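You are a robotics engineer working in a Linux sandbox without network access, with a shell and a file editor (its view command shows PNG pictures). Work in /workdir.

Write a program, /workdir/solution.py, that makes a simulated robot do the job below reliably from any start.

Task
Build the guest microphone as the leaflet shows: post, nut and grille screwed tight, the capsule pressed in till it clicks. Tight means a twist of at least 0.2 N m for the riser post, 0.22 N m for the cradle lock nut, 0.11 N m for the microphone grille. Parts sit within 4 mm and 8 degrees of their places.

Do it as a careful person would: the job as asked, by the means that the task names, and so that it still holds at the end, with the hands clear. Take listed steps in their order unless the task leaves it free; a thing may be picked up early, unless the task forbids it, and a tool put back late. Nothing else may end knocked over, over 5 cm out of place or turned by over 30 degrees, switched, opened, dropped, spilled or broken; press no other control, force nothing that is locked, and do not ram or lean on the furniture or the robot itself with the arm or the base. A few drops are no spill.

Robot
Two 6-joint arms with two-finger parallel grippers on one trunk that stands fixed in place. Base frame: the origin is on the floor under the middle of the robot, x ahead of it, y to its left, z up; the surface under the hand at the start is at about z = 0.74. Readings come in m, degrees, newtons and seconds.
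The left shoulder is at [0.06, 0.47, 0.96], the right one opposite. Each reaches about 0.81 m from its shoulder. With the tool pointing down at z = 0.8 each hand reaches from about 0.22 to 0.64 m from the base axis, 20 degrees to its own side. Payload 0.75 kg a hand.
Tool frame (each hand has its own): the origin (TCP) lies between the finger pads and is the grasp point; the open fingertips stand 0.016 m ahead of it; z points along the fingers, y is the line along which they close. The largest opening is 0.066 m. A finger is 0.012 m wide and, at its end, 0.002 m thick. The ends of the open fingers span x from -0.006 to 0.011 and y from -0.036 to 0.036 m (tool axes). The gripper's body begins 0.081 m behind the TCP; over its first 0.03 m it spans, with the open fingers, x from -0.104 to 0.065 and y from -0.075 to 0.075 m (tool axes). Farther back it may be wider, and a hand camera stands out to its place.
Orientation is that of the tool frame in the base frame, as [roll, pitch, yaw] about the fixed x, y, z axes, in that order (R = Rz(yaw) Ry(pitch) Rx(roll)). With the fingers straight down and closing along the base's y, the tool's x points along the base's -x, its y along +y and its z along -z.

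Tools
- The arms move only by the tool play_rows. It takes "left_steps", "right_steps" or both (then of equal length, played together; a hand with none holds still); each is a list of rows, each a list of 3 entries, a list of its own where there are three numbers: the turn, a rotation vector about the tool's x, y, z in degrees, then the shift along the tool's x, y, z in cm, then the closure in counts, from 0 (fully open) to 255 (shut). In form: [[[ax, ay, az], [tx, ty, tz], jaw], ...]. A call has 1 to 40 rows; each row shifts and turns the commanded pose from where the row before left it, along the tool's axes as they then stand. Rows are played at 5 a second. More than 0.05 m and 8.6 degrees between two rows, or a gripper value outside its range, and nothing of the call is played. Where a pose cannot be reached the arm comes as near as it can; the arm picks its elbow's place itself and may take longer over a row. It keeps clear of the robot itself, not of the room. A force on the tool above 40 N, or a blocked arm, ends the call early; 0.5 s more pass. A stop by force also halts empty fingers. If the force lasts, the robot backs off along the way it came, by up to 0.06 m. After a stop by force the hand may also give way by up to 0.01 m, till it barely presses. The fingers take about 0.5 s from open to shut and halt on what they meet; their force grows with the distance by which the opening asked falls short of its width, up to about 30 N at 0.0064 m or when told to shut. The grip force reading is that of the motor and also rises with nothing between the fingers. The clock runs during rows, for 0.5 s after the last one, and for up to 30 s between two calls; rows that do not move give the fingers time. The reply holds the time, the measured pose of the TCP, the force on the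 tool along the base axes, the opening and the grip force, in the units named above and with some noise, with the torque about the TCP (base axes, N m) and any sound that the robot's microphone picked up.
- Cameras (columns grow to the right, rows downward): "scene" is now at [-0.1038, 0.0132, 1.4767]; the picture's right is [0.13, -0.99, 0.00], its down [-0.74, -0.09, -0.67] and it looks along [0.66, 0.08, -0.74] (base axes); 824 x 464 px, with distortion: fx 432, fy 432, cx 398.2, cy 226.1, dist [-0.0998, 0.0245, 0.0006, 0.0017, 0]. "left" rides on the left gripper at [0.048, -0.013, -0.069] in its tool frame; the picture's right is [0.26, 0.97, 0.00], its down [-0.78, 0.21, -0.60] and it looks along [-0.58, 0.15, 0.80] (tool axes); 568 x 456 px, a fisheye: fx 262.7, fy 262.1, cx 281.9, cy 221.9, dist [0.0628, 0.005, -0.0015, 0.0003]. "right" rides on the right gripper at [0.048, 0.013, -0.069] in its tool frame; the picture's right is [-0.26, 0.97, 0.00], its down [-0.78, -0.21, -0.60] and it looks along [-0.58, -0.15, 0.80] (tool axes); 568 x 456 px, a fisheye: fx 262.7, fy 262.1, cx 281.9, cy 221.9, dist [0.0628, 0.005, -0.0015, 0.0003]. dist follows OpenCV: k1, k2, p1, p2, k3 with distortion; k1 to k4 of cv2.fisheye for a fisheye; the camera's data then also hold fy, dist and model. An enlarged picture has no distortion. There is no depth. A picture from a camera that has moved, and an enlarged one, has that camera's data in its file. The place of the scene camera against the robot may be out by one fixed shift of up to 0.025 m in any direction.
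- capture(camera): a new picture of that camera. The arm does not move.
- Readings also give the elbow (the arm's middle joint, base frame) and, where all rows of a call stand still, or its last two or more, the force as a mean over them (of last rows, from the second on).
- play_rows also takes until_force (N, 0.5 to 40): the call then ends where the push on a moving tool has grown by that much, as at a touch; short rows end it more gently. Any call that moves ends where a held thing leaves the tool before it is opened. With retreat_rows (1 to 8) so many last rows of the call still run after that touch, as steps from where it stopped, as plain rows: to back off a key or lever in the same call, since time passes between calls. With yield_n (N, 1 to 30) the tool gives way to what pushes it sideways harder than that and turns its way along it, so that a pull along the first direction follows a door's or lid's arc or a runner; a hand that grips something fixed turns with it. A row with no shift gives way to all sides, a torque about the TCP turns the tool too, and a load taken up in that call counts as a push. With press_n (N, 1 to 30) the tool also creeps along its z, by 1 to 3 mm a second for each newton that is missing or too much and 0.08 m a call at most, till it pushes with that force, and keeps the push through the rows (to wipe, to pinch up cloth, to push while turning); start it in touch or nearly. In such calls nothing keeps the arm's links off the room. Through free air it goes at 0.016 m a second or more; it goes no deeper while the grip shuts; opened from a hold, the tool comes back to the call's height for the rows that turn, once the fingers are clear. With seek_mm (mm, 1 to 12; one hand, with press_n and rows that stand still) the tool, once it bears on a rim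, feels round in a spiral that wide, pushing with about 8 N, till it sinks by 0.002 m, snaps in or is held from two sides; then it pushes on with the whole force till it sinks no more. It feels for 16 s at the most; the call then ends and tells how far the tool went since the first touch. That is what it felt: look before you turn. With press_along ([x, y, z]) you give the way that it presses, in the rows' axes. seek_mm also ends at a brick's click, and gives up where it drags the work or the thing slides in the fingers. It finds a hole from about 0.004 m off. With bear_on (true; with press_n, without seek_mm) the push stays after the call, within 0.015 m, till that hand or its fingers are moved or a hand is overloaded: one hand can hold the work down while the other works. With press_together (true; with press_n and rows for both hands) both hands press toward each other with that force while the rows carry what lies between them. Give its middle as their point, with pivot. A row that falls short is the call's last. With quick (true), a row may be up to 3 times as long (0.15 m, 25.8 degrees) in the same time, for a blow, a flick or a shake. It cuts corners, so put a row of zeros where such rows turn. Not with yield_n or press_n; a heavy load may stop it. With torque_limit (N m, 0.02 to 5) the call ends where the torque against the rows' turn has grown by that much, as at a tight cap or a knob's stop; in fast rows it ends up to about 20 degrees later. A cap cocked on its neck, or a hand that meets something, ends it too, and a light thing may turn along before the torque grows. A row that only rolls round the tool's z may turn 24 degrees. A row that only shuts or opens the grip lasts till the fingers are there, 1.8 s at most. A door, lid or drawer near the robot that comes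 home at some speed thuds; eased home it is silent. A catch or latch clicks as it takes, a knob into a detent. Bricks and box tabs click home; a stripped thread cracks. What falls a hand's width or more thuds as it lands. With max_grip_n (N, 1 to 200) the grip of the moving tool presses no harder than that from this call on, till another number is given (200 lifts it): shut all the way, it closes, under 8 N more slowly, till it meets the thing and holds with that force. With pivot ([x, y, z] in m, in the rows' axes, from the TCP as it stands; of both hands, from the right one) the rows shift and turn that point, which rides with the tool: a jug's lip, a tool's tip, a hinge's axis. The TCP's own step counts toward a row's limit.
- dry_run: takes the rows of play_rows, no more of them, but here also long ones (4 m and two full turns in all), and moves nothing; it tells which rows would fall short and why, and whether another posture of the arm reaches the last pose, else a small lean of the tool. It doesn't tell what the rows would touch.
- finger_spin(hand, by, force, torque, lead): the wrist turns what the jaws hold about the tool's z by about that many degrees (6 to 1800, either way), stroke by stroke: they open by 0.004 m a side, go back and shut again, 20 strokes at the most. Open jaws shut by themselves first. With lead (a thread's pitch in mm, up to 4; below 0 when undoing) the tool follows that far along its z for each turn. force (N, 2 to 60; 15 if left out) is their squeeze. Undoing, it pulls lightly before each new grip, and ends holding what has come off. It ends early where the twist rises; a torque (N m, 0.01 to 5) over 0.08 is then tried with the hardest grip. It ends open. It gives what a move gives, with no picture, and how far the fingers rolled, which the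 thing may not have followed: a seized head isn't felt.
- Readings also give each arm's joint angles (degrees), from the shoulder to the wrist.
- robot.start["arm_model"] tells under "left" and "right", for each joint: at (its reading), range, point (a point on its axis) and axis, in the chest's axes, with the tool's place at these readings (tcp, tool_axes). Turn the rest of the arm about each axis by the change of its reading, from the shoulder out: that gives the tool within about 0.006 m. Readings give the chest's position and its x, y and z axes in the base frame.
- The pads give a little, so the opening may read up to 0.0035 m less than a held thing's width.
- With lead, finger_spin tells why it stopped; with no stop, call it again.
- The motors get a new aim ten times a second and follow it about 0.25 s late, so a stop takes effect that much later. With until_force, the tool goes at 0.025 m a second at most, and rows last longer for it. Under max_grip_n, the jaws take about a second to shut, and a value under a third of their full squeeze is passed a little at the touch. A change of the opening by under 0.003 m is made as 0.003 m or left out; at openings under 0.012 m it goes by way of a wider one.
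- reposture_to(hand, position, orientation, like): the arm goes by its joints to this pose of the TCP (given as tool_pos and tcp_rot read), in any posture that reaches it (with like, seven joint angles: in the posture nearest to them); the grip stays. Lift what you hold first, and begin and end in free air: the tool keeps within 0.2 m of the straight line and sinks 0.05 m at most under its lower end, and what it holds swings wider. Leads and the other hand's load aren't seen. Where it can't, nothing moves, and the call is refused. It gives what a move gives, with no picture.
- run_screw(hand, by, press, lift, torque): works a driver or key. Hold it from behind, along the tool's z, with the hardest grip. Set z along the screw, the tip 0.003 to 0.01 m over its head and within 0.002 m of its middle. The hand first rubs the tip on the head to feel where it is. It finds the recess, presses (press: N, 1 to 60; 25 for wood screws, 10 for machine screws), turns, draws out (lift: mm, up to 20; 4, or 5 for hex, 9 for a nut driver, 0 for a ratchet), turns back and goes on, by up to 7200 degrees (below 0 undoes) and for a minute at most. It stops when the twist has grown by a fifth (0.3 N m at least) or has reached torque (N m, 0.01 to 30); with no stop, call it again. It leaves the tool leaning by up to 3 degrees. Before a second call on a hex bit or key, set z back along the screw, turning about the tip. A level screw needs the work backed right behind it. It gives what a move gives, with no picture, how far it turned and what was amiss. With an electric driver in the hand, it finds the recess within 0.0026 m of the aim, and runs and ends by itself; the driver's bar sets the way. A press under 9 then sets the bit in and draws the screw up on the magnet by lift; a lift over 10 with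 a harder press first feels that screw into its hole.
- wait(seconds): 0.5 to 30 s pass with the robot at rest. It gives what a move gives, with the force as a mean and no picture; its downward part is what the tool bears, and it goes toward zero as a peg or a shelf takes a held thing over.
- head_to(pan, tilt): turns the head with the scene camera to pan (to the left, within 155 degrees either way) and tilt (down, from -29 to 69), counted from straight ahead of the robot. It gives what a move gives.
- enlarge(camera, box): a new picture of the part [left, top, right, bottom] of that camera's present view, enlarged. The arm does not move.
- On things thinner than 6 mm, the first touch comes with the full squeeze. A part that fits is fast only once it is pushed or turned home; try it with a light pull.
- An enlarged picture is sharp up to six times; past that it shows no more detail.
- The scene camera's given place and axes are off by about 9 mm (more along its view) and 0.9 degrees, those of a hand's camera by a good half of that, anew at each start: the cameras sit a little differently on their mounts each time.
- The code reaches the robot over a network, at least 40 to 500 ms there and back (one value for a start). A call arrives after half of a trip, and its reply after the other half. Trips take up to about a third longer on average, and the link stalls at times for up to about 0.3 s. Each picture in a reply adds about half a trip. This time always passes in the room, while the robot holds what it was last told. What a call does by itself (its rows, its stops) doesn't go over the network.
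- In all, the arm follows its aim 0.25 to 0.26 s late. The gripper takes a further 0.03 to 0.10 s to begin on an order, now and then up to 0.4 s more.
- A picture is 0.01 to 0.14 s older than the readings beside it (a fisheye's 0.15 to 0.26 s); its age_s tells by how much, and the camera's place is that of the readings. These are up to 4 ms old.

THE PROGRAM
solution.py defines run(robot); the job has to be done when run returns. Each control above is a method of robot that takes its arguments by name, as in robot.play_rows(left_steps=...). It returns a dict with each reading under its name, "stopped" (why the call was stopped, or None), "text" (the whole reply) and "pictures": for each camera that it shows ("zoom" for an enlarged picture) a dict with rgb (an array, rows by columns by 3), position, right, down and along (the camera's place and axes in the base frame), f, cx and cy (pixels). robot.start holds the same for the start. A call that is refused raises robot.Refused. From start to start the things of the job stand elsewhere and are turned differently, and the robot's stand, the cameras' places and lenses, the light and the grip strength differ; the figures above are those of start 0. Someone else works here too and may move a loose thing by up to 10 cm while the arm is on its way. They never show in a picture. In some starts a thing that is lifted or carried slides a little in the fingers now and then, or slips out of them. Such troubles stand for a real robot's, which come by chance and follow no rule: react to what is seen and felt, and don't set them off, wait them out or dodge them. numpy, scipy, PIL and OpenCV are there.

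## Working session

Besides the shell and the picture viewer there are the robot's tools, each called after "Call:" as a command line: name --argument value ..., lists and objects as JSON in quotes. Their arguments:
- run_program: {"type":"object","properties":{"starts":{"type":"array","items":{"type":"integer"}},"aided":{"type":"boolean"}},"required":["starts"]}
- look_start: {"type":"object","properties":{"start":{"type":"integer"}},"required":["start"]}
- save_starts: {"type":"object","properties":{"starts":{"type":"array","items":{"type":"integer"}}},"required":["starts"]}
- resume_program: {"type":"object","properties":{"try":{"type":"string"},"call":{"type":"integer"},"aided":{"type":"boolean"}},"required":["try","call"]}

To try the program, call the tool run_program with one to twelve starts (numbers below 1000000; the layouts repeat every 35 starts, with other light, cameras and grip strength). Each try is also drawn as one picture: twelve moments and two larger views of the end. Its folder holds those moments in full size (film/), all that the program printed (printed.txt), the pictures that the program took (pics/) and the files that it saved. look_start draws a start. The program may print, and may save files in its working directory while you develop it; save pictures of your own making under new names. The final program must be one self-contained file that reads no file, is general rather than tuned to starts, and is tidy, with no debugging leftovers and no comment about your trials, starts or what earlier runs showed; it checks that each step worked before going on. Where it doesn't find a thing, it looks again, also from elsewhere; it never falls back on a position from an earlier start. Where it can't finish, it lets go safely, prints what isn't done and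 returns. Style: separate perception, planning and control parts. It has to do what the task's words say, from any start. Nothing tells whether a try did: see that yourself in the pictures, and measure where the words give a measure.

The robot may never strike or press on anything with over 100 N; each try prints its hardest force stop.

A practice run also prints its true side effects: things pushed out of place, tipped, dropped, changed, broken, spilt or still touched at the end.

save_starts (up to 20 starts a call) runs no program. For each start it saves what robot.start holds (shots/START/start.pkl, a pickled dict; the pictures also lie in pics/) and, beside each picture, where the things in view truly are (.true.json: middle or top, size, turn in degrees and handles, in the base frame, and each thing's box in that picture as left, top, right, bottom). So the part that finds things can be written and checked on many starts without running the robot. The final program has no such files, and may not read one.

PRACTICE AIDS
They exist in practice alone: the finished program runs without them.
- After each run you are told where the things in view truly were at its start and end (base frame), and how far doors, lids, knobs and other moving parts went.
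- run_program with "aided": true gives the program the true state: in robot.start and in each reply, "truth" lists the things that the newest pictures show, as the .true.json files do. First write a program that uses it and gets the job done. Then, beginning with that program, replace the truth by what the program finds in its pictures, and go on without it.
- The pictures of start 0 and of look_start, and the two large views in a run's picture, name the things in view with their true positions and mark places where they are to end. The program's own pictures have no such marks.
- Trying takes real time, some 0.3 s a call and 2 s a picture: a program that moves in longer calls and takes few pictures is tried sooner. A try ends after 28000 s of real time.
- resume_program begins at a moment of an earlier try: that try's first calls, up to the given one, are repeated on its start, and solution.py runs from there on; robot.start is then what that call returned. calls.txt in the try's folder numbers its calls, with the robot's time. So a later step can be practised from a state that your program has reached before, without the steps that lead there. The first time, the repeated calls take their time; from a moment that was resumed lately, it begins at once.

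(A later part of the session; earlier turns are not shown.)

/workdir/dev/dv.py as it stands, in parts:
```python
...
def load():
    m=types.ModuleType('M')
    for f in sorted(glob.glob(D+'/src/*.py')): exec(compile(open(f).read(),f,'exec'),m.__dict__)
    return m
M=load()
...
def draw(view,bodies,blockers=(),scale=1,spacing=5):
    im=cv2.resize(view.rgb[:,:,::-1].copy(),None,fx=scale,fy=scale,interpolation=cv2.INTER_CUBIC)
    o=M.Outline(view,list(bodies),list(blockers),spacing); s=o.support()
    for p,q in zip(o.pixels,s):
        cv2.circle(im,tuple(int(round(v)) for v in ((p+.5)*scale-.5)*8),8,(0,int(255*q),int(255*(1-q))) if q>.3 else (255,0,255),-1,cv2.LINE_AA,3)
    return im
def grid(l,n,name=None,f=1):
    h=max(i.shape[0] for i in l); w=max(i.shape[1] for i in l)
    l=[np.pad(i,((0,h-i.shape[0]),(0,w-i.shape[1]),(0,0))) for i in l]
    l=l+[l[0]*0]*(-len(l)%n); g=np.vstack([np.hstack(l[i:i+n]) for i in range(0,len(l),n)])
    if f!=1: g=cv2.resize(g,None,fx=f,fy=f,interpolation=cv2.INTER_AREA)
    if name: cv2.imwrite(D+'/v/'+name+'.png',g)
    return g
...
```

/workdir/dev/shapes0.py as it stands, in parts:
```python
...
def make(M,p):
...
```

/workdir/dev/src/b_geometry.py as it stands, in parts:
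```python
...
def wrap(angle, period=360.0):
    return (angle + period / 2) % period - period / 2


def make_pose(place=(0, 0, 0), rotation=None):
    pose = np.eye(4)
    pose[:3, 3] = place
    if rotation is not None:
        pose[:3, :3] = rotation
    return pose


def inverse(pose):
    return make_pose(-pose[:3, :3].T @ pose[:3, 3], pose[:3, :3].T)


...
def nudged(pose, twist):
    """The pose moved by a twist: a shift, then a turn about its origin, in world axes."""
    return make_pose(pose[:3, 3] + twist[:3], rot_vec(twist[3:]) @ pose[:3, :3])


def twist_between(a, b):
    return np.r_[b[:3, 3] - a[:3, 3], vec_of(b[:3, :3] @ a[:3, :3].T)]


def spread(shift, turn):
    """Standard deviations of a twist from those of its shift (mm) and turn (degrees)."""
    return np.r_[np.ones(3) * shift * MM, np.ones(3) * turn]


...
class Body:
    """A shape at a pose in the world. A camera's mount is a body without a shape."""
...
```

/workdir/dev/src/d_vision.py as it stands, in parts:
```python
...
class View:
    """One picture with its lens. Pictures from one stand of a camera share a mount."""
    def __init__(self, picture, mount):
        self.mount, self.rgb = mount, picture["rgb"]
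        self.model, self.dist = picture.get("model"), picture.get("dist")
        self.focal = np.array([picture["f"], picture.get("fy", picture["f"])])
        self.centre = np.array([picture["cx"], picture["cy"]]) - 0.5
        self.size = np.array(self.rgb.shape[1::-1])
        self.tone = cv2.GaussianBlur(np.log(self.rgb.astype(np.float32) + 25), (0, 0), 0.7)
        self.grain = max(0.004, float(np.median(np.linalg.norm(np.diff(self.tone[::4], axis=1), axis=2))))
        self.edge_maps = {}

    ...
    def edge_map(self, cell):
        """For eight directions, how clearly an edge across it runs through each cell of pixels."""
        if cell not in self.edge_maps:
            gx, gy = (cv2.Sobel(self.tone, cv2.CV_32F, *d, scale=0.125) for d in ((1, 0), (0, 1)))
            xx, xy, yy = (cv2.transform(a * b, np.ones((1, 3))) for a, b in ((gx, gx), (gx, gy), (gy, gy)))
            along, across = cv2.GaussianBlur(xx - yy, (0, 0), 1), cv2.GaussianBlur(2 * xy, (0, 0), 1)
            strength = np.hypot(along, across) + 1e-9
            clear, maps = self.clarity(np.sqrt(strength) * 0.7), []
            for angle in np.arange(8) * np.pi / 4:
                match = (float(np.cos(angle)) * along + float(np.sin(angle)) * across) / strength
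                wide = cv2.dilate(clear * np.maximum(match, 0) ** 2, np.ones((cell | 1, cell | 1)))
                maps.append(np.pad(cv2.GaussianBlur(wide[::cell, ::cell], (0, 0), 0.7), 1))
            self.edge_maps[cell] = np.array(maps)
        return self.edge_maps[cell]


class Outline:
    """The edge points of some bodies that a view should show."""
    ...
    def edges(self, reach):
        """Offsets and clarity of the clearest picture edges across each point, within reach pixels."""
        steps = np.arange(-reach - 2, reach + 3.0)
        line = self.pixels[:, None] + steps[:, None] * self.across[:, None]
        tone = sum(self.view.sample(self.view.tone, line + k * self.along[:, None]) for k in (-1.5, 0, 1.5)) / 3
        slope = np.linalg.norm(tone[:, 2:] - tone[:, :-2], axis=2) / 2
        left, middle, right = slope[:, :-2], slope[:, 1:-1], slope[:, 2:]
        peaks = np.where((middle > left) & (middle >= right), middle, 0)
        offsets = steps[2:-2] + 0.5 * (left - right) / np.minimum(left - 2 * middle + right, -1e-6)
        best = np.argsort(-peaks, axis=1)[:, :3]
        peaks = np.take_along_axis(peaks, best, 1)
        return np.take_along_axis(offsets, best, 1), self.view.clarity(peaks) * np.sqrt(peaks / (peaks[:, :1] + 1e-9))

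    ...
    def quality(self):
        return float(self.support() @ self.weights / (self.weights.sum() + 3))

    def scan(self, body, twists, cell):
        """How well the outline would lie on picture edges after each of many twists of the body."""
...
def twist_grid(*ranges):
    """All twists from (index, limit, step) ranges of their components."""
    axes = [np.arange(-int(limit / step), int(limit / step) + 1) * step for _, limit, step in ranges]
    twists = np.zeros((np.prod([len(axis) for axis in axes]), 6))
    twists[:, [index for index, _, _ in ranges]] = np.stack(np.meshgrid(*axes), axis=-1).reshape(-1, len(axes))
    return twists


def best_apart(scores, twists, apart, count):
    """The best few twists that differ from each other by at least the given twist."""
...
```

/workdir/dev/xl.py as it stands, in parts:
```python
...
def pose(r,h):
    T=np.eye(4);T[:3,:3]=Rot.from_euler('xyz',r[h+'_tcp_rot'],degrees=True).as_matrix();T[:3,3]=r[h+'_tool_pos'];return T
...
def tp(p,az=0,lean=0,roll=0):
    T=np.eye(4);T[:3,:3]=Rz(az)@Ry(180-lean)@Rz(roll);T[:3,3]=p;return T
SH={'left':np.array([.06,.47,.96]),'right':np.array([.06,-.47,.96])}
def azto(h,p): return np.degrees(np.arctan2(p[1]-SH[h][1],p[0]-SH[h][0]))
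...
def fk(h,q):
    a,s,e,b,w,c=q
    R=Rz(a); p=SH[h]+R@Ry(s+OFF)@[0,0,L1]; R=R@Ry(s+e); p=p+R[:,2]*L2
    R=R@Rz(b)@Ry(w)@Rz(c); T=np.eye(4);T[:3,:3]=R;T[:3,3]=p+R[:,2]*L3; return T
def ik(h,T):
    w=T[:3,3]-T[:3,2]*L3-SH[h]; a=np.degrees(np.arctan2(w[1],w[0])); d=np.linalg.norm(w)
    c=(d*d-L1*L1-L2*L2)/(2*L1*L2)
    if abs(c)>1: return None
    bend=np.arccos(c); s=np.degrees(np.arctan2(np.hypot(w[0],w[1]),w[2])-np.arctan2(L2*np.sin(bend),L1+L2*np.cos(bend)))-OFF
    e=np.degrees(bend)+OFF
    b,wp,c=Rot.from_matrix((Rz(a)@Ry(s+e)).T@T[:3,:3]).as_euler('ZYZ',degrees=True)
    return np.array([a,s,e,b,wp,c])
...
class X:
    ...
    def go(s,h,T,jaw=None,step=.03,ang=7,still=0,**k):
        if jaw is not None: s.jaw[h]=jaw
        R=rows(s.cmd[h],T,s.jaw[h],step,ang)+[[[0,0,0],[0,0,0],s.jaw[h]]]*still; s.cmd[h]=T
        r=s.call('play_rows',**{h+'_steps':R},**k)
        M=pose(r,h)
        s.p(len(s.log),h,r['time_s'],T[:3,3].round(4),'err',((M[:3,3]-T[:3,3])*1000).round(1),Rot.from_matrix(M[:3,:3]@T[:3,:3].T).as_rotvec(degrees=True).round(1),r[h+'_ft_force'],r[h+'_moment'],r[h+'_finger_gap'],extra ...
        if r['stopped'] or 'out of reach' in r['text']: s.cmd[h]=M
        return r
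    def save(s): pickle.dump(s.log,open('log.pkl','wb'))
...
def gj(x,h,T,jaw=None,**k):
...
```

View /workdir/dev/v/a.png

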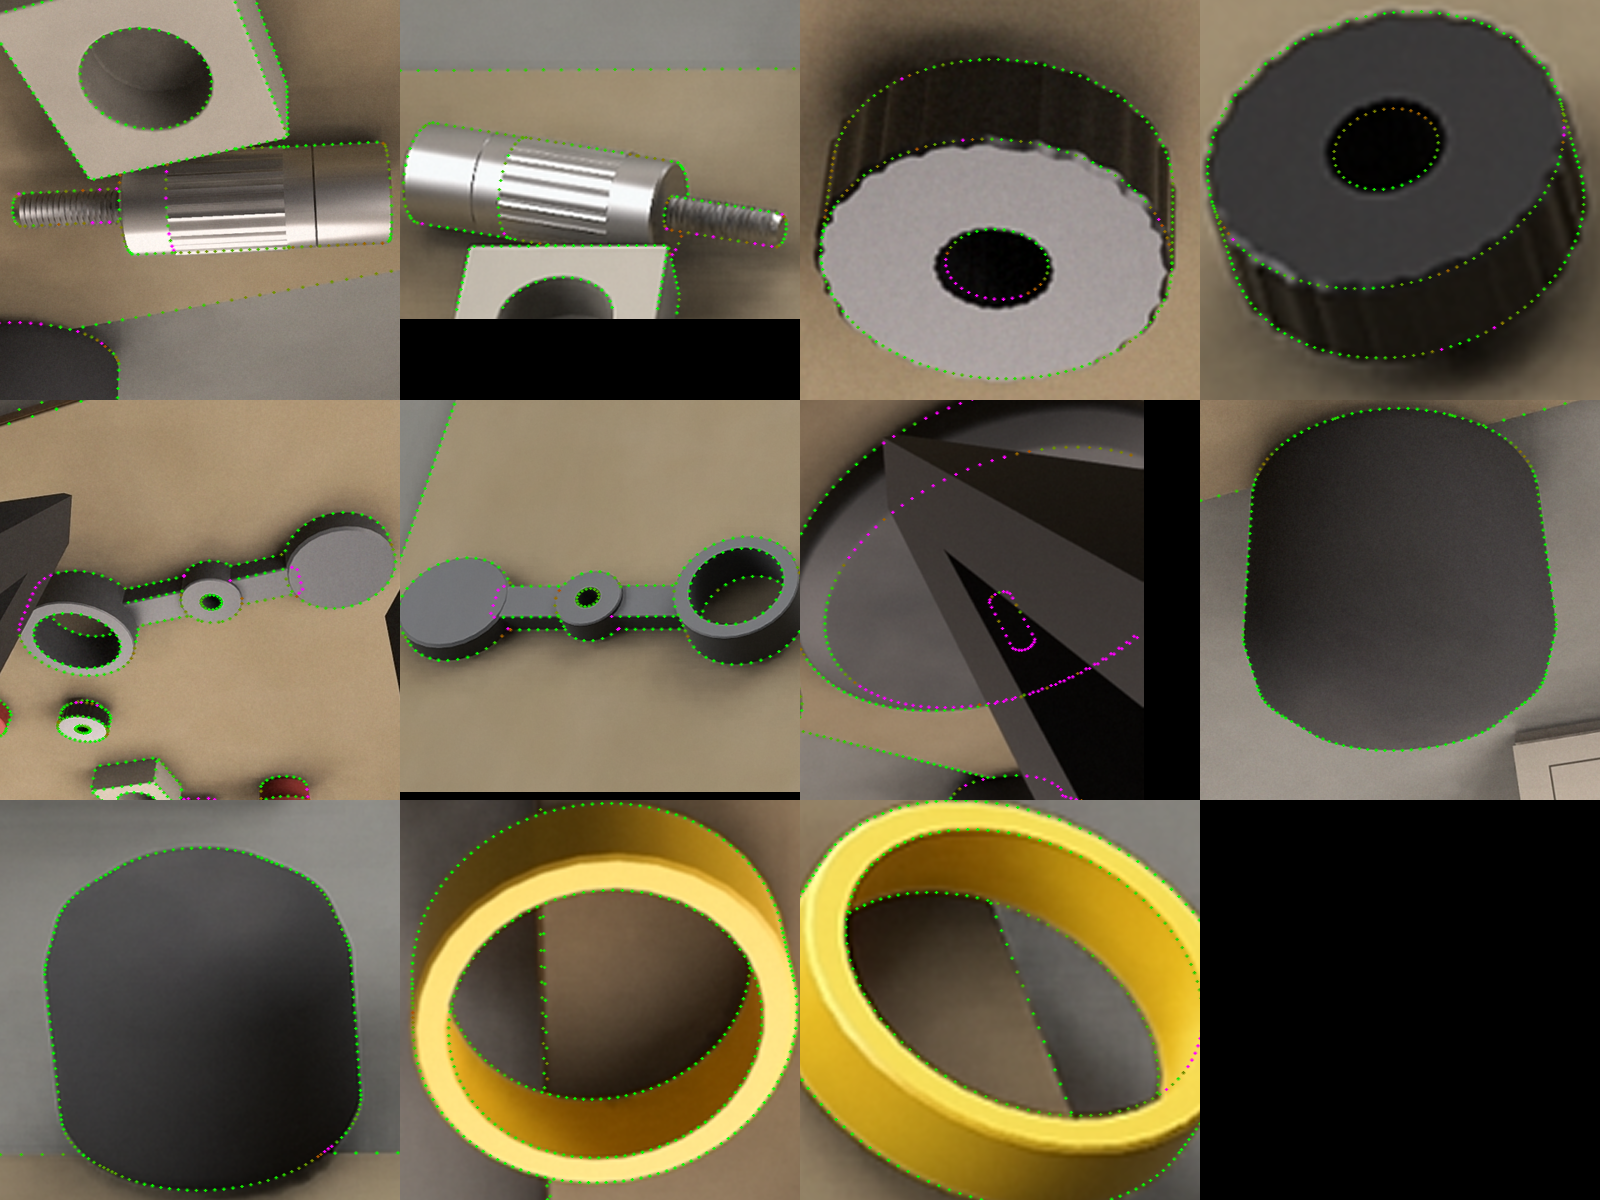

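```bash
cd /workdir/dev; python3 - <<'EOF'
s=open('src/d_vision.py').read()
s=s.replace("""        self.tone = cv2.GaussianBlur(np.log(self.rgb.astype(np.float32) + 25), (0, 0), 0.7)
        self.grain = max(0.004, float(np.median(np.linalg.norm(np.diff(self.tone[::4], axis=1), axis=2))))
""","""        self.tone = cv2.GaussianBlur(self.rgb.astype(np.float32) + 25, (0, 0), 0.7)
        self.grain = float(np.median(np.linalg.norm(np.diff(np.log(self.tone[::4]), axis=1), axis=2)))
""")
s=s.replace("cv2.Sobel(self.tone,","cv2.Sobel(np.log(self.tone),")
s=s.replace("""        peaks = np.where((middle > left) & (middle >= right), middle, 0)
""","""        peaks = np.where((middle > left) & (middle >= right), middle, 0) / tone[:, 2:-2].mean(axis=2)
""")
open('src/d_vision.py','w').write(s)
import json
P=json.load(open('P.json')); P.update(n_b=4.2,n_H=13,g_H=47.3,g_r3=12,g_h3=46.0); json.dump(P,open('P.json','w'))
EOF
export OPENBLAS_NUM_THREADS=1; python3 ba1.py "[.001,.001,.0006,.0006,.0006,.0006]" x p_H p_k ca_H t_o g_H | tail -1
cat > err.py <<'EOF'
from dv import *
import xl
np.set_printoptions(precision=1,suppress=True,linewidth=200)
for f in ['ba_006_start1.pkl','ba_006_start2.pkl','ba_006_start18.pkl']:
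    d=pickle.load(open(f,'rb'))
    for h in ('left','right'):
        vs=[v for v in d['views'] if v['cam']==h and v['tag']=='pose' and v['q']>.4]
        nom=M.inverse(xl.pose(vs[0]['r'],h))@vs[0]['read']
        print(f,h,'mount',M.twist_between(nom,d['C'][h])*[1e3,1e3,1e3,1,1,1])
        for v in vs:
            Tr=v['read']@M.inverse(nom); Tt=v['pose']@M.inverse(d['C'][h]); q=xl.ik(h,Tr); qt=xl.ik(h,Tt)
            if f=='ba_006_start1.pkl' or (h=='left' and '18' in f): print(q.round(0),M.twist_between(Tr,Tt)*[1e3,1e3,1e3,1,1,1],M.wrap(qt-q),'drift',np.linalg.norm(Tr[:3,3]-v['r'][h+'_tool_pos']).round(4))
EOF
python3 err.py
```

```text
w_r=16.81 w_h=9.17 w_b=4.23 w_c=0.40 bu_r=15.36 bu_h=16.01 bu_R=21.40 bu_H=25.22 bu_b=12.76 bu_c=0.58 f_R=74.86 f_h=14.36 f_r=63.71 f_H=21.23 f_s=3.86 f_S=44.16? f_c=2.52 f_sc=1.36? p_r=10.96 p_k0=21.79 p_k1=46.22 p_h=56.03 p_s=3.64 p_b=4.31 p_c=0.59 n_R=12.70 n_r=7.57? n_h=4.50 n_H=12.93 n_b=3.92 c_hr=11.83 c_hh=11.14 c_hb=4.15 c_x=56.03 c_R=22.36 c_b=16.93 c_H=18.07 c_dx=49.94 c_dr=20.00 c_dh=8.80 c_w=6.76 c_bh=8.91 c_b0=0.24 c_c=0.30 b_t=12.16 b_th=53.97 b_R=18.32 b_Rh=62.40? b_r=15.82 b_h=108.48 b_n=12.77 b_H=118.18 b_b=7.41 b_c=1.14 fl_w=24.83 fl_h=31.95 fl_b=16.61 r_R=19.93 r_b=16.34 r_h=11.05 r_c=0.39 ca_r=7.33 ca_h=8.77 ca_R=11.38 ca_c=1.27 g_R=20.68 g_h=11.23? g_r=20.47 g_h1=35.97? g_r2=19.01 g_h2=40.99? g_r3=13.93? g_h3=45.73? ws_R=28.88 ws_h1=34.31? ws_r2=25.98 ws_h2=43.05 ws_r3=19.06? ws_h3=48.42? ws_H=51.61? ws_c=2.85 s1x=69.98 s1y=220.07 s1w=20.89 s1h=16.02 s1b=11.95 s2x=70.01 s2y=-220.19 s2w=24.91 s2h=30.00 s2b=13.29 s3x=-70.08 s3y=-330.23 s3w=17.91 s3h=15.79 s3b=8.21 t_x=4.85? t_y=0.10 t_mx=-5.22? t_mz=14.91 t_nx=16.00? t_ny=5.83 t_ox=15.98? t_oy=24.91 t_ex=-29.15? t_ey=6.68
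ba_006_start1.pkl left mount [ 0.1  0.3  0.5  0.1 -0.  -0.5]
[-53.  37.  72.  35.  45. -58.] [-5.5 -6.9 -1.4  1.9 -1.8 -3.1] [-1.2  0.1  0.7  2.6 -0.9  0.7] drift 0.0
[-47.  37.  66.   4.  48.  -6.] [-4.5 -4.  -2.7  1.8 -2.4 -2.8] [-1.2 -0.1  1.   2.6 -1.3  1. ] drift 0.0005
[-50.  39.  66.  24.  43. -37.] [-5.6 -6.1 -1.7  2.  -2.1 -2.8] [-1.2  0.   0.8  2.7 -0.9  0.7] drift 0.0004
[-43.  40.  62. -21.  46.  36.] [-4.5 -2.4 -4.4  1.8 -3.  -2.3] [-1.1 -0.4  1.3  2.6 -1.6  1.4] drift 0.0006
[-37.  38.  82. -75.  28.  91.] [-6.8 -2.9 -6.9  2.5 -3.  -1.8] [-1.1 -0.1  0.9  1.3 -1.7  2.7] drift 0.0007
[-53.  37.  71.  34.  34. -46.] [-6.5 -7.3 -2.   2.1 -2.3 -2.8] [-1.2  0.2  0.5  3.  -0.7  0.5] drift 0.0002
[-46.  48.  42.  -1.  59.   4.] [-4.8 -3.1 -3.2  1.8 -2.6 -2.3] [-1.1 -0.9  2.4  2.5 -2.   1.3] drift 0.0005
[-10.  13. 102.  -9.  48.  30.] [-2.7 -0.2 -1.3  2.5 -1.3 -3.1] [-0.9 -0.6  1.2  2.5 -1.2  1.3] drift 0.0002
[-21.  13. 105.   9.  50.  24.] [-1.9 -0.7 -0.4  2.2 -1.3 -3.3] [-1.1 -0.6  1.3  2.8 -1.2  0.6] drift 0.0006
[-13.  -3. 127. -18.  43. 125.] [ 1.3  2.1 -1.9  2.2 -2.  -3.1] [-0.7 -0.2  0.5  2.4 -1.6  1.5] drift 0.0012
[-18.  35.  68.  -9.  69.  89.] [-0.4  1.6 -1.8  2.2 -2.1 -2.7] [-0.7 -0.8  1.7  2.5 -1.9  1.7] drift 0.0011
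[-28.  33.  75.   5.  56.  78.] [ 0.2 -0.4 -0.3  2.2 -2.  -3. ] [-0.8 -0.4  1.2  2.8 -1.5  1.2] drift 0.0013
[-32.   1. 114.  -1.  56. -88.] [-1.  -5.2 -0.7  1.1 -1.7 -3.4] [-1.6 -0.1  0.3  1.8 -1.1  1.1] drift 0.0008
[-47.  51.  69.   1.  20.  -0.] [ -0.5 -10.   -4.2   2.7  -1.9  -1. ] [-1.4  2.1 -3.7  7.   2.4 -4.8] drift 0.0008
[-47.  51.  69.   0.  20.  -0.] [-2.8 -6.3 -3.5  1.9 -2.  -3.5] [-0.6  0.9 -1.1  0.8  0.3  3.2] drift 0.0003
[-46.  52.  69.  -5.  20.   7.] [-6.4 -4.8 -3.3  1.8 -2.7 -2.9] [-1.1  0.1  0.8  3.7 -1.4 -0.1] drift 0.0003
ba_006_start1.pkl right mount [ 0.4  1.9 -3.9  0.2 -0.8  0.2]
[ 34.  26.  81.  45.  39. -63.] [-1.1 -2.1 -6.4 -1.3 -0.3  1.8] [-0.2  0.6 -0.2 -0.6  1.2 -1.5] drift 0.0
[ 40.  32.  75.  20.  45. -39.] [-0.4 -5.  -6.5 -1.6  0.2  1.7] [-0.3  0.5 -0.1 -0.5  1.3 -1.7] drift 0.0004
[ 49.  32.  80. -37.  23.  46.] [ 12.3   0.7 -15.9  -1.8   0.3   1. ] [-1.   3.1 -2.9  3.   0.2 -5.1] drift 0.0003
[ 51.  32.  86. -35.  26.  48.] [ 1.9 -6.  -7.2 -2.5  0.   0.5] [-0.3  0.6 -0.1 -0.2  1.3 -1.7] drift 0.0005
[ 41.  26.  93.  49.  21. -62.] [-1.4 -2.  -6.8 -1.4 -0.1  1.7] [-0.3  0.5 -0.1 -0.9  1.1 -1.1] drift 0.0004
[ 38.  27.  79.  28.  40. -44.] [-1.2 -3.6 -7.  -1.6 -0.   1.6] [-0.2  0.4  0.  -0.6  1.1 -1.6] drift 0.0002
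[ 50.  32.  63. -18.  51.  29.] [-0.1 -4.1 -6.6 -2.4  0.4  0.7] [-0.1  0.6 -0.3 -0.4  1.5 -1.5] drift 0.0003
[ 44.  30.  70.  12.  48. -22.] [-0.4 -5.1 -7.1 -1.9  0.1  1.5] [-0.3  0.4  0.1 -0.4  1.2 -1.7] drift 0.0005
[ 30.  12. 101.  -0.  57.  72.] [-2.7 -1.1 -3.2 -1.   1.1  1.5] [ 0.1  0.6 -0.3 -0.1  1.2 -1.4] drift 0.0007
[ 26.  40.  55.   1.  91. -49.] [-1.1 -6.1 -1.1 -1.1  1.   1.5] [-0.3  0.4 -0.4 -0.7  1.5 -1.7] drift 0.0006
[ 33.   5. 116.   6.  35.  43.] [-3.1 -1.9 -4.7 -1.4  0.8  1.6] [ 0.1  0.5 -0.1 -0.3  1.1 -1.3] drift 0.0004
[ 12.  23.  84.  10.  62. -40.] [-2.9 -3.8 -3.1 -0.9  1.   1.6] [-0.2  0.3 -0.1 -0.5  1.2 -1.5] drift 0.0007
[ 36.   2. 118.  -5.  54.  91.] [-1.7 -1.7 -2.9 -1.1  1.1  1.4] [ 0.   0.7 -0.3 -0.1  1.1 -1.5] drift 0.0004
[ 27.  -2. 123. -20.  42.  29.] [-2.1 -5.2 -4.4 -1.6  1.1  1. ] [-0.3  0.4  0.2 -0.4  0.8 -1.5] drift 0.0005
ba_006_start2.pkl left mount [-3.7  3.5  4.5  0.2 -0.2 -0.2]
ba_006_start2.pkl right mount [ 3.1 -1.5  5.6  0.1 -4.4 -0.3]
ba_006_start18.pkl left mount [-3.9  2.   7.2  0.4 -0.1  0.1]
[-50.  30.  83.  38.  41. -62.] [-0.2  6.6 -5.7 -2.1  2.1  2.4] [ 1.  -0.3  0.9 -2.6 -0.7 -0.9] drift 0.0
[-43.  29.  79.   4.  43.  -6.] [ 0.3  5.4 -2.2 -2.1  1.9  2.4] [ 1.1 -0.5  1.2 -2.7 -0.7 -0.6] drift 0.0002
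[-47.  31.  77.  26.  38. -41.] [ 0.8  6.3 -4.6 -2.2  2.2  2.2] [ 1.1 -0.3  1.  -2.9 -0.7 -0.5] drift 0.0006
[-40.  32.  75. -23.  41.  39.] [ 3.4  6.9  0.9 -1.9  2.   2.5] [ 1.2 -0.6  1.2 -2.6 -0.5 -0.5] drift 0.0007
[-54.  33.  82.  71.  40. -93.] [-8.2 -0.  -1.9 -3.7  1.7  0.3] [-0.1 -1.5  2.4 -0.4 -2.1 -3.8] drift 0.0004
[-34.  31.  92. -82.  27. 100.] [ 7.8 11.1  0.5 -1.5  2.1  3.2] [ 1.3 -0.3  0.9 -2.2 -0.2 -0.9] drift 0.0005
[-50.  29.  83.  39.  31. -52.] [ 1.9  7.3 -5.6 -2.1  2.4  2.1] [ 1.1 -0.2  0.8 -2.9 -0.6 -0.5] drift 0.0005
[-43.  37.  60.  -1.  51.   4.] [ 0.6  5.5 -1.5 -2.2  2.   2. ] [ 1.  -0.8  1.7 -2.6 -1.  -0.6] drift 0.0004
[-10.  13. 103. -10.  48.  30.] [-1.4  3.5 -0.3 -2.5  0.6  2.9] [ 1.3 -0.4  0.8 -2.8 -0.4 -0.3] drift 0.0005
[-21.  13. 105.   8.  50.  24.] [-3.3  4.2 -1.9 -2.3  0.7  3. ] [ 1.3 -0.5  1.  -2.5 -0.5 -0.6] drift 0.0005
[-13.  -3. 127. -19.  43. 126.] [ 2.9  4.5  0.3 -2.2  0.4  3.4] [ 1.8 -0.   0.4 -2.8 -0.4  0. ] drift 0.0012
[-19.  34.  68.  -9.  69.  89.] [ 1.9  5.2  1.  -2.4  0.7  2.4] [ 1.4 -0.3  0.5 -2.5 -0.4 -0.4] drift 0.0009
[-28.  32.  75.   5.  56.  78.] [ 1.3  6.6 -0.6 -2.3  0.9  2.6] [ 1.4 -0.4  0.8 -2.5 -0.6 -0.5] drift 0.0008
[-32.   0. 114.  -2.  56. -87.] [-1.8 -2.1 -0.1 -2.6  1.4  2.8] [ 0.9 -0.2  0.4 -3.  -0.4 -0.6] drift 0.0006
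[-44.  45.  81.   0.  14.   0.] [ 4.5  8.7 -1.3 -1.7  1.9  3.9] [ 0.9 -0.2  0.7  0.1 -0.3 -4.1] drift 0.0007
[-45.  45.  81.   1.  14.  -0.] [ 4.1  8.9 -1.8 -1.8  1.8  3.2] [ 1.  -0.3  1.  -2.4 -0.7 -0.9] drift 0.0005
[-45.  45.  81.  -8.  14.  11.] [ 4.4  9.  -1.3 -1.7  1.8  3.2] [ 1.1 -0.4  1.1 -2.8 -0.7 -0.5] drift 0.0008
ba_006_start18.pkl right mount [-1.1  0.8  0.1  0.1 -1.1  1.6]
```

```bash
cd /workdir/dev; cat > t2.py <<'EOF'
from dv import *
import xl,json,shapes0
from scipy.optimize import least_squares
np.set_printoptions(precision=1,suppress=True,linewidth=200)
P=json.load(open('P.json')); P.update(t_x=5,t_mx=-5,t_z=15.5,t_mz=15,t_o=1.0); S=shapes0.make(M,P)
def fingers(g): return [M.Body(n,S[n],M.make_pose([0,k*g/2,0])) for n,k in (('fingerp',1),('fingerm',-1))]
ims=[]
for f in sorted(glob.glob('ba_006*.pkl')):
    d=pickle.load(open(f,'rb'))
    for h in ('left','right'):
        vs=[v for v in d['views'] if v['cam']==h and v['tag'] in('jaw','jawz')]
        nom=M.inverse(xl.pose(vs[0]['r'],h))@vs[0]['read']; c=M.Body('c',None,nom)
        res=[]
        for v,z in zip(vs[0::2],vs[1::2]):
            V=[M.View(v['pic'],c),M.View(z['pic'],c)]; F=fingers(v['gap']); c.pose=nom
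            tw=M.twist_grid((0,.009,.001),(1,.009,.001),(2,.009,.001)); sc=M.Outline(V[0],F,[],6).scan(c,tw,3); r=[]
            for i in M.best_apart(sc,tw,.002,4):
                c.pose=M.nudged(nom,tw[i]); C=M.fit(V,F,[],{c:M.spread(4,.4)},.002,priors={c:nom}); r.append((M.Outline(V[0],F,[],5).quality(),c.pose))
            q,c.pose=max(r,key=lambda r:r[0]); print(f,h,v['gap'],round(q,2),M.twist_between(nom,c.pose)*[1e3,1e3,1e3,1,1,1]); res.append(c.pose)
            if f=='ba_006_start2.pkl' and v['gap']>.03 and len(ims)<6 and len(res)<3: ims+=[draw(V[0],F)]+([draw(V[1],F)] if len(res)==1 else [])
        d['C'][h]=res[0]
    pickle.dump(d,open(f,'wb'))
grid(ims,3,'a')
EOF
python3 t2.py
```

```text
ba_006_start1.pkl left 0.066 0.71 [-0.  -0.   0.7  0.1 -0.1 -0.4]
ba_006_start1.pkl left 0.0331 0.71 [ 0.   0.   0.7  0.2 -0.  -0.4]
ba_006_start1.pkl left 0.0139 0.71 [-0.2  0.   1.   0.1 -0.  -0.4]
ba_006_start1.pkl left 0.066 0.71 [ 0.  -0.   0.7  0.1 -0.1 -0.4]
ba_006_start1.pkl right 0.066 0.74 [ 0.6  1.9 -3.6  0.1 -0.8  0.2]
ba_006_start1.pkl right 0.0331 0.77 [ 0.6  1.9 -3.9  0.1 -0.7  0.2]
ba_006_start1.pkl right 0.0139 0.72 [ 0.5  1.9 -3.8  0.1 -0.7  0.3]
ba_006_start1.pkl right 0.066 0.74 [ 0.6  1.9 -3.7  0.1 -0.8  0.2]
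ba_006_start18.pkl left 0.066 0.64 [-3.8  1.8  7.1  0.5 -0.1 -0. ]
ba_006_start18.pkl left 0.033 0.66 [-3.9  2.   6.8  0.6 -0.1  0. ]
ba_006_start18.pkl left 0.0141 0.65 [-4.1  1.8  7.6  0.5 -0.1 -0.1]
ba_006_start18.pkl left 0.066 0.64 [-3.8  1.7  6.9  0.5 -0.1 -0. ]
ba_006_start18.pkl right 0.066 0.72 [-5.4  3.3  3.4 -0.5 -0.7 -0.2]
ba_006_start18.pkl right 0.033 0.72 [-5.4  3.2  3.4 -0.6 -0.6 -0.2]
ba_006_start18.pkl right 0.0141 0.75 [-5.5  3.7  3.3 -0.3 -0.6  0.1]
ba_006_start18.pkl right 0.0656 0.72 [-5.4  3.3  3.4 -0.5 -0.7 -0.2]
ba_006_start2.pkl left 0.0659 0.72 [-3.8  3.3  4.1  0.  -0.1 -0.4]
ba_006_start2.pkl left 0.033 0.7 [-3.7  3.7  3.7  0.2 -0.  -0.2]
ba_006_start2.pkl left 0.0141 0.66 [-2.4  3.6  0.7  0.3 -0.1 -0.1]
ba_006_start2.pkl left 0.0659 0.72 [-3.7  3.3  3.7  0.1 -0.1 -0.4]
ba_006_start2.pkl right 0.0659 0.68 [-4.  -3.7 -5.8  0.5 -0.4 -0.3]
ba_006_start2.pkl right 0.033 0.71 [-3.7 -3.9 -6.7  0.5 -0.3 -0.4]
ba_006_start2.pkl right 0.0141 0.67 [-3.4 -3.9 -7.3  0.4 -0.4 -0.4]
ba_006_start2.pkl right 0.0656 0.68 [-4.  -3.7 -5.9  0.6 -0.4 -0.3]
```

View /workdir/dev/v/a.png

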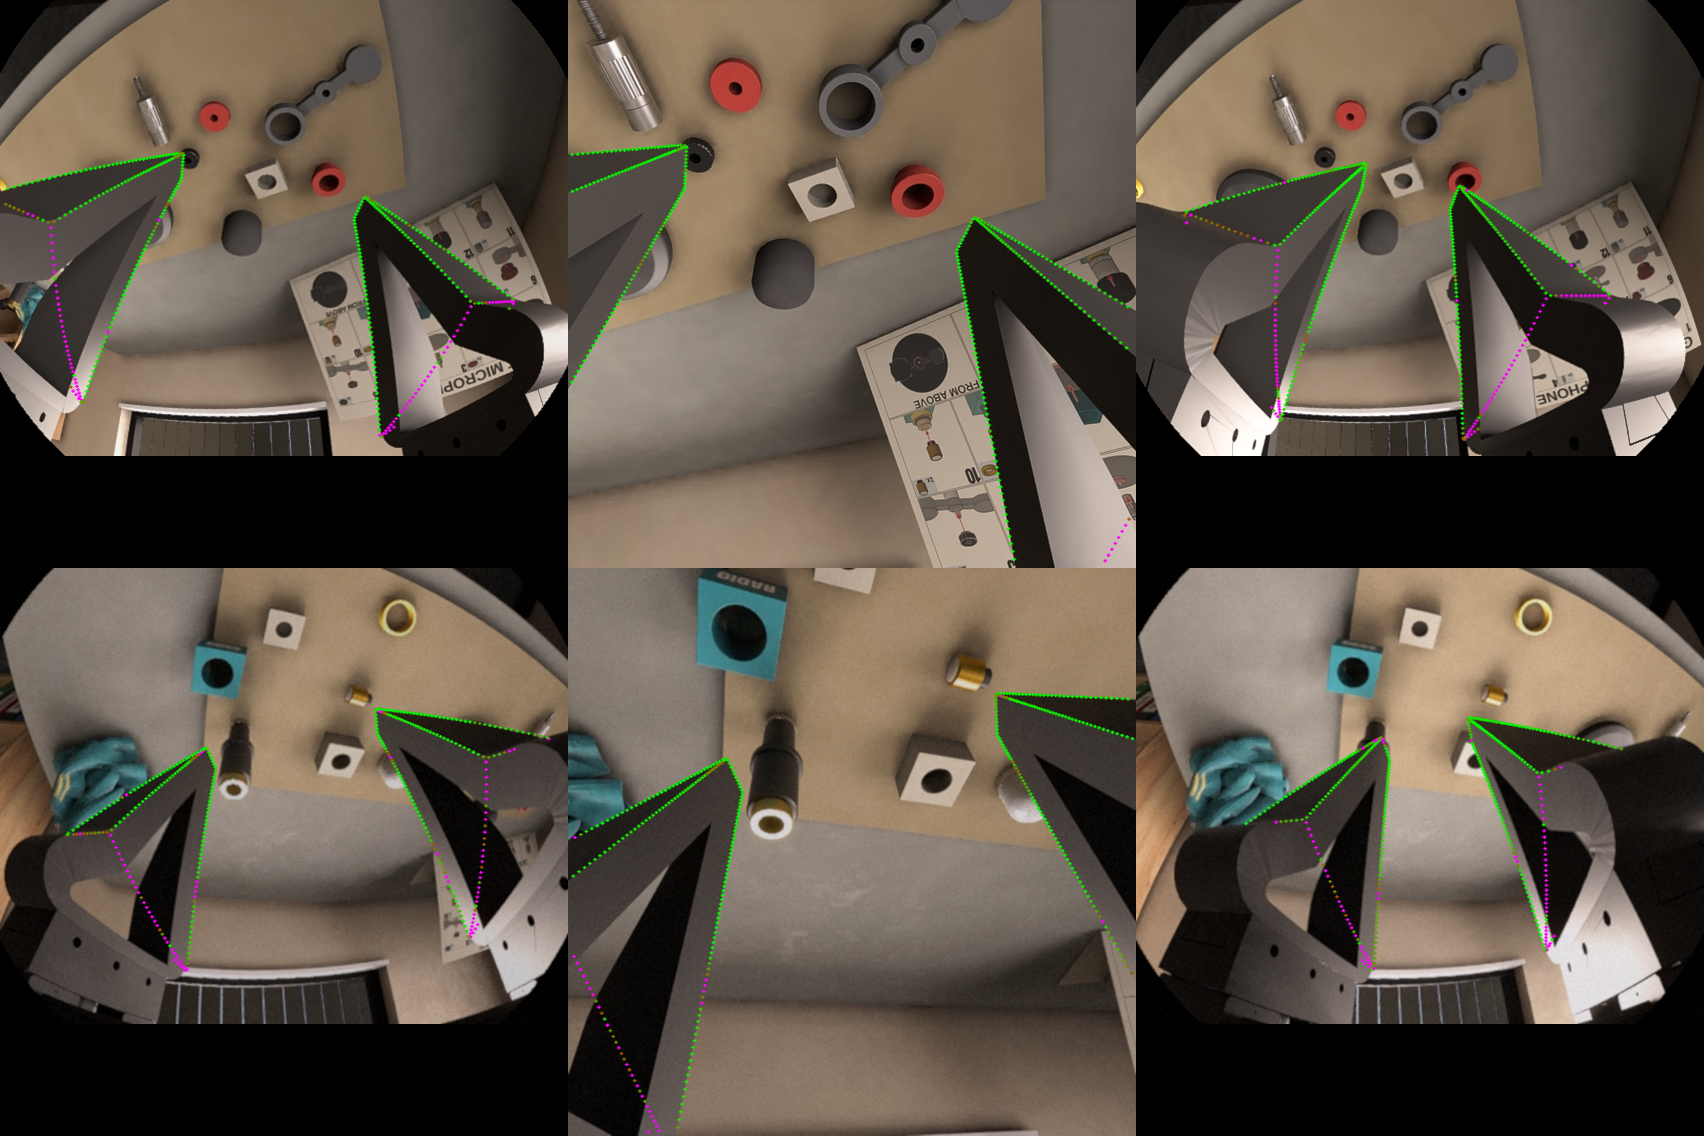

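```bash
cd /workdir/dev; cat > err.py <<'EOF'
from dv import *
import xl,json,shapes0
from scipy.optimize import least_squares
np.set_printoptions(precision=2,suppress=True,linewidth=200)
P=json.load(open('P.json')); S=shapes0.make(M,P)
sets=[]
for f in ['ba_006_start1.pkl','ba_006_start2.pkl','ba_006_start18.pkl']:
    d=pickle.load(open(f,'rb')); B=[M.Body(n,S[n],p) for n,p in d['poses'].items()]
    for h in ('left','right'):
        vs=[v for v in d['views'] if v['cam']==h and v['tag']=='pose'][:14]
        nom=M.inverse(xl.pose(vs[0]['r'],h))@vs[0]['read']; C=d['C'][h]
        qs=[xl.ik(h,v['read']@M.inverse(nom)) for v in vs]
        dq=np.median([M.wrap(xl.ik(h,v['pose']@M.inverse(C))-q) for v,q in zip(vs,qs)],0)
        D=[]
        for v,q in zip(vs,qs):
            m=M.Body('m',None,xl.fk(h,q+dq)@C); view=M.View(v['pic'],m); T=xl.fk(h,q+dq)
            F=[M.Body(n,S[n],T@M.make_pose([0,k*v['gap']/2,0])) for n,k in (('fingerp',1),('fingerm',-1))]
            cov=M.fit([view],B,F,{m:M.spread(5,1.5)},.008); ql=M.Outline(view,B,F,6).quality()
            D.append((q,m.pose@M.inverse(C),cov,ql,xl.ik(h,v['cmd'])))
        sets.append((f,h,D))
pickle.dump(sets,open('err.pkl','wb'))
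EOF
python3 err.py; cat > err2.py <<'EOF'
from dv import *
import xl
from scipy.optimize import least_squares
np.set_printoptions(precision=2,suppress=True,linewidth=200)
sets=pickle.load(open('err.pkl','rb'))
def grav(h,q):
    T=xl.fk(h,q); out=[]
    for j in range(6):
        e=np.zeros(6); e[j]=.01; T2=xl.fk(h,q+e)
        z=lambda T:(T[:3,3]-T[:3,2]*.12-T[:3,0]*.01)[2]
        out.append(-(z(T2)-z(T))/np.radians(.01))
    return np.array(out)
def model(h,q,x,qc):
    return M.nudged(M.make_pose(xl.SH[h]),np.r_[x[12:15]*1e-3,x[15:18]])@M.make_pose(-xl.SH[h])@xl.fk(h,q+x[:6]+x[18:24]*grav(h,q)*[0,2,3,10,10,50]+x[24:30]*np.sign(M.wrap(qc-q)))@M.nudged(np.eye(4),np.r_[x[6:9]*1e-3,x[9:12]])
for name,idx in (('q',range(6)),('q+tool',range(12)),('q+base',[*range(6),*range(12,18)]),('q+tool+base',range(18)),('q+tool+grav',[*range(12),19,20,21,22,23]),('q+tool+play',[*range(12),*range(24,30)]),('all',range(30))):
    idx=list(idx); print(name)
    for f,h,D in sets:
        def res(y,full=False):
            x=np.zeros(30); x[idx]=y
            r=np.array([M.twist_between(model(h,q,x,qc),T)*[1e3,1e3,1e3,1,1,1] for q,T,c,ql,qc in D if ql>.5])
            return r if full else np.r_[(r*[1,1,1,4,4,4]).ravel(),y*.1]
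        o=least_squares(res,np.zeros(len(idx)),loss='soft_l1'); r=res(o.x,1)
        print('  ',h[0],len(r),np.sqrt((r**2).mean(0)),o.x if name in('q+tool','all') else '')
EOF
python3 err2.py
```

```text
q
   l 14 [1.53 1.85 1.45 0.22 0.44 0.26] 
   r 14 [0.65 1.39 0.95 0.17 0.11 0.07] 
   l 12 [2.4  2.05 1.9  0.38 0.39 0.2 ] 
   r 14 [1.34 1.29 0.62 0.22 0.18 0.1 ] 
   l 14 [1.41 1.65 0.82 0.12 0.1  0.13] 
   r 14 [0.73 2.6  0.94 0.19 0.28 0.24] 
q+tool
   l 14 [0.61 0.47 0.84 0.14 0.17 0.11] [-0.91 -0.08  0.24  1.99 -0.84  0.84  3.77 -0.97  1.37 -0.4   0.34  0.84]
   r 14 [0.32 0.54 0.71 0.07 0.06 0.05] [-0.2   0.56 -0.43 -0.31  1.21 -0.83  2.48 -0.35  0.63  0.07  0.3  -0.83]
   l 12 [1.37 1.78 1.64 0.16 0.15 0.13] [-0.89  1.91 -2.09  4.15  3.06  1.91  1.23  2.39 -0.87  0.07  0.62  1.92]
   r 14 [0.79 0.77 0.92 0.05 0.12 0.06] [-1.22  0.62 -0.6   1.99  2.1  -0.05  1.09 -0.3  -1.55 -0.12  0.32 -0.05]
   l 14 [0.34 0.51 0.39 0.07 0.1  0.06] [ 1.17 -0.22  0.46 -2.71 -0.44 -0.22  2.96 -0.45  0.11  0.1   0.19 -0.22]
   r 14 [0.5  0.86 0.95 0.1  0.13 0.07] [ 0.53 -0.91  1.06 -0.4  -1.81  0.38  4.62  0.59  2.18  0.2   0.2   0.37]
q+base
   l 14 [1.18 1.21 0.58 0.2  0.17 0.07] 
   r 14 [0.57 1.38 0.68 0.18 0.08 0.07] 
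   l 12 [1.93 1.45 0.8  0.17 0.15 0.09] 
   r 14 [0.72 1.45 0.48 0.17 0.08 0.1 ] 
   l 14 [1.07 1.34 0.66 0.12 0.09 0.09] 
   r 14 [0.42 1.2  0.48 0.17 0.11 0.05] 
q+tool+base
   l 14 [0.2  0.19 0.19 0.04 0.05 0.03] 
   r 14 [0.16 0.27 0.2  0.04 0.03 0.04] 
   l 12 [0.19 0.13 0.29 0.04 0.05 0.06] 
   r 14 [0.32 0.3  0.33 0.04 0.04 0.05] 
   l 14 [0.17 0.45 0.31 0.06 0.07 0.06] 
   r 14 [0.19 0.17 0.23 0.04 0.05 0.04] 
q+tool+grav
   l 14 [0.43 0.5  0.53 0.15 0.13 0.08] 
   r 14 [0.25 0.58 0.64 0.08 0.06 0.05] 
   l 12 [1.43 1.67 1.17 0.15 0.19 0.09] 
   r 14 [0.48 0.78 0.41 0.06 0.11 0.06] 
   l 14 [0.32 0.45 0.32 0.06 0.07 0.05] 
   r 14 [0.49 0.85 0.8  0.1  0.07 0.04] 
q+tool+play
   l 14 [0.67 0.47 0.73 0.12 0.13 0.1 ] 
   r 14 [0.32 0.51 0.53 0.08 0.07 0.04] 
   l 12 [1.31 1.24 1.53 0.17 0.18 0.18] 
   r 14 [0.65 0.79 0.88 0.06 0.11 0.06] 
   l 14 [0.31 0.49 0.35 0.07 0.09 0.07] 
   r 14 [0.48 0.82 0.87 0.1  0.12 0.05] 
all
   l 14 [0.17 0.19 0.19 0.04 0.05 0.03] [-0.29  0.08 -0.34  1.68 -0.72  1.    3.04 -0.75  1.52 -0.08  0.42  1.   -4.03 -0.78 -1.2   0.29 -0.3  -0.29 -0.    0.07  0.01 -0.01 -0.14 -0.29 -0.   -0.08  0.01  0.01 -0.04 -0.  ]
   r 14 [0.19 0.21 0.15 0.04 0.03 0.03] [ 0.03  0.14  0.55 -0.1   1.17 -0.72  3.45  0.1   1.33  0.08  0.32 -0.72  4.47 -0.72 -0.77  0.   -0.52  0.03  0.    0.2  -0.35  0.06  0.01 -0.03 -0.01 -0.01  0.01  0.02  0.    0.02]
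   l 12 [0.18 0.13 0.2  0.04 0.04 0.05] [-0.58 -0.22  0.14  4.12  2.74  1.75  3.77  0.51 -0.54 -0.05  0.39  1.75 10.97 -4.9   0.01  0.38  0.23 -0.58  0.   -0.02  0.11 -0.11 -0.08 -0.16 -0.01 -0.02 -0.01 -0.01 -0.02 -0.03]
   r 14 [0.29 0.24 0.26 0.04 0.04 0.05] [-0.34  0.3   0.76  2.02  2.    0.2   2.77  0.03 -0.3   0.07  0.36  0.2   6.55 -2.12 -0.74  0.18 -0.31 -0.34 -0.   -0.03 -0.71 -0.09  0.13 -0.44  0.01  0.02  0.02  0.02 -0.01  0.02]
   l 14 [0.2  0.34 0.27 0.03 0.05 0.04] [ 0.49 -0.02  0.46 -2.85 -0.39 -0.29  3.09 -0.69  0.92  0.05  0.27 -0.29  1.4   1.94  0.66 -0.06 -0.36  0.49  0.    0.01  0.17 -0.09 -0.55 -0.27 -0.   -0.03 -0.    0.01  0.02  0.02]
   r 14 [0.18 0.16 0.2  0.04 0.05 0.04] [ 0.05 -0.6  -0.28 -0.38 -1.68  0.15  2.71 -0.1   1.42  0.12  0.3   0.15 -7.48  0.03 -0.05 -0.29  0.62  0.05 -0.   -0.01  0.13  0.02  0.06  0.15  0.    0.   -0.01  0.02 -0.01  0.02]
```

```bash
cd /workdir
cat > solution.py <<'EOF'
import sys; sys.path.insert(0,'/workdir/dev')
from xl import *
def run(robot):
    x=X(robot); rng=np.random.default_rng(1)
    gj(x,'left',tp([0.2,0.62,1.05])); gj(x,'right',tp([0.2,-0.62,1.05]))
    for h,sg in (('left',1),('right',-1)):
        for p,da,lean,roll in (([.5,0.0,.92],0,40,0),([.38,sg*.25,.92],20,0,40),([.46,sg*.03,.98],-25,55,0)):
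            T=tp(p,azto(h,p)+da,lean,roll); gj(x,h,T); q=ik(h,T)
            for i in range(4): x.go(h,T,still=1); x.log[-1]['tag']='still'
            st=np.array([.12,.3,.2,.3,.2,.3])
            for d in [1]*9+[-1]*12+[1]*6+[0]*2:
                q=q+st*d; x.go(h,fk(h,q),still=1); x.log[-1]['tag']='sweep'
        gj(x,h,tp([0.2,sg*0.62,1.05]))
    x.save()
EOF
```

```text
(no output)
```

Call:
run_program --starts '[1,2]'

```text
start 1: the program ran to its end; ended at 240 s after 208 calls; force stops 0; side effects: none; picture: runs/007_start1/film.png
truly, at the start (base frame, m): red damping washer middle [0.437, 0.155, 0.754], turned -72.0 degrees; grey shock cradle middle [0.385, 0.301, 0.759], turned -90.0 degrees; red cradle bush middle [0.575, 0.292, 0.762], turned -12.0 degrees; microphone barrel middle [0.505, -0.136, 0.809], turned -90.0 degrees; teal station flag middle [0.351, -0.199, 0.766], turned 57.0 degrees; yellow marker ring middle [0.358, -0.409, 0.755], turned -116.0 degrees; foam windscreen middle [0.644, 0.12, 0.772], turned -108.0 degrees; riser post middle [0.573, 0.202, 0.761], turned -12.0 degrees; cradle lock nut middle [0.453, 0.212, 0.756], turned -151.0 degrees; microphone capsule middle [0.396, -0.055, 0.762], turned -3.0 degrees; microphone grille middle [0.481, -0.363, 0.774], turned -2.0 degrees; beige parts board middle [0.465, -0.015, 0.76], turned -90.0 degrees; cast microphone foot middle [0.505, -0.015, 0.772], turned -90.0 degrees
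truly, at the end (base frame, m): red damping washer middle [0.437, 0.155, 0.754], turned -72.0 degrees; grey shock cradle middle [0.385, 0.301, 0.759], turned -90.0 degrees; red cradle bush middle [0.575, 0.292, 0.762], turned -12.0 degrees; microphone barrel middle [0.505, -0.136, 0.809], turned -90.0 degrees; teal station flag middle [0.351, -0.199, 0.766], turned 57.0 degrees; yellow marker ring middle [0.358, -0.409, 0.755], turned -116.0 degrees; foam windscreen middle [0.644, 0.12, 0.772], turned -108.0 degrees; riser post middle [0.573, 0.202, 0.761], turned -12.0 degrees; cradle lock nut middle [0.453, 0.212, 0.756], turned -151.0 degrees; microphone capsule middle [0.396, -0.055, 0.762], turned -3.0 degrees; microphone grille middle [0.481, -0.363, 0.774], turned -2.0 degrees

start 2: the program ran to its end; ended at 253 s after 208 calls; force stops 0; side effects: none; picture: runs/007_start2/film.png
truly, at the start (base frame, m): red damping washer middle [0.386, 0.233, 0.754], turned 65.0 degrees; grey shock cradle middle [0.405, 0.351, 0.759], turned -70.0 degrees; red cradle bush middle [0.509, 0.328, 0.762], turned 77.0 degrees; microphone barrel middle [0.474, -0.32, 0.809], turned -165.0 degrees; teal station flag middle [0.398, -0.353, 0.766], turned -2.0 degrees; yellow marker ring middle [0.298, -0.179, 0.755], turned 128.0 degrees; foam windscreen middle [0.551, 0.188, 0.776], turned -144.0 degrees; riser post middle [0.345, 0.172, 0.761], turned 168.0 degrees; cradle lock nut middle [0.419, 0.179, 0.756], turned 39.0 degrees; microphone capsule middle [0.399, -0.189, 0.761], turned 87.0 degrees; microphone grille middle [0.489, -0.093, 0.774], turned -148.0 degrees; beige parts board middle [0.415, 0.035, 0.76], turned -90.0 degrees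; cast microphone foot middle [0.455, 0.035, 0.772], turned -90.0 degrees
truly, at the end (base frame, m): red damping washer middle [0.386, 0.233, 0.754], turned 65.0 degrees; grey shock cradle middle [0.405, 0.351, 0.759], turned -70.0 degrees; red cradle bush middle [0.509, 0.328, 0.762], turned 77.0 degrees; microphone barrel middle [0.474, -0.32, 0.809], turned -165.0 degrees; teal station flag middle [0.398, -0.353, 0.766], turned -2.0 degrees; yellow marker ring middle [0.298, -0.179, 0.755], turned 128.0 degrees; foam windscreen middle [0.551, 0.188, 0.776], turned -144.0 degrees; riser post middle [0.345, 0.172, 0.761], turned 168.0 degrees; cradle lock nut middle [0.419, 0.179, 0.756], turned 39.0 degrees; microphone capsule middle [0.399, -0.189, 0.761], turned 87.0 degrees; microphone grille middle [0.489, -0.093, 0.774], turned -148.0 degrees
```

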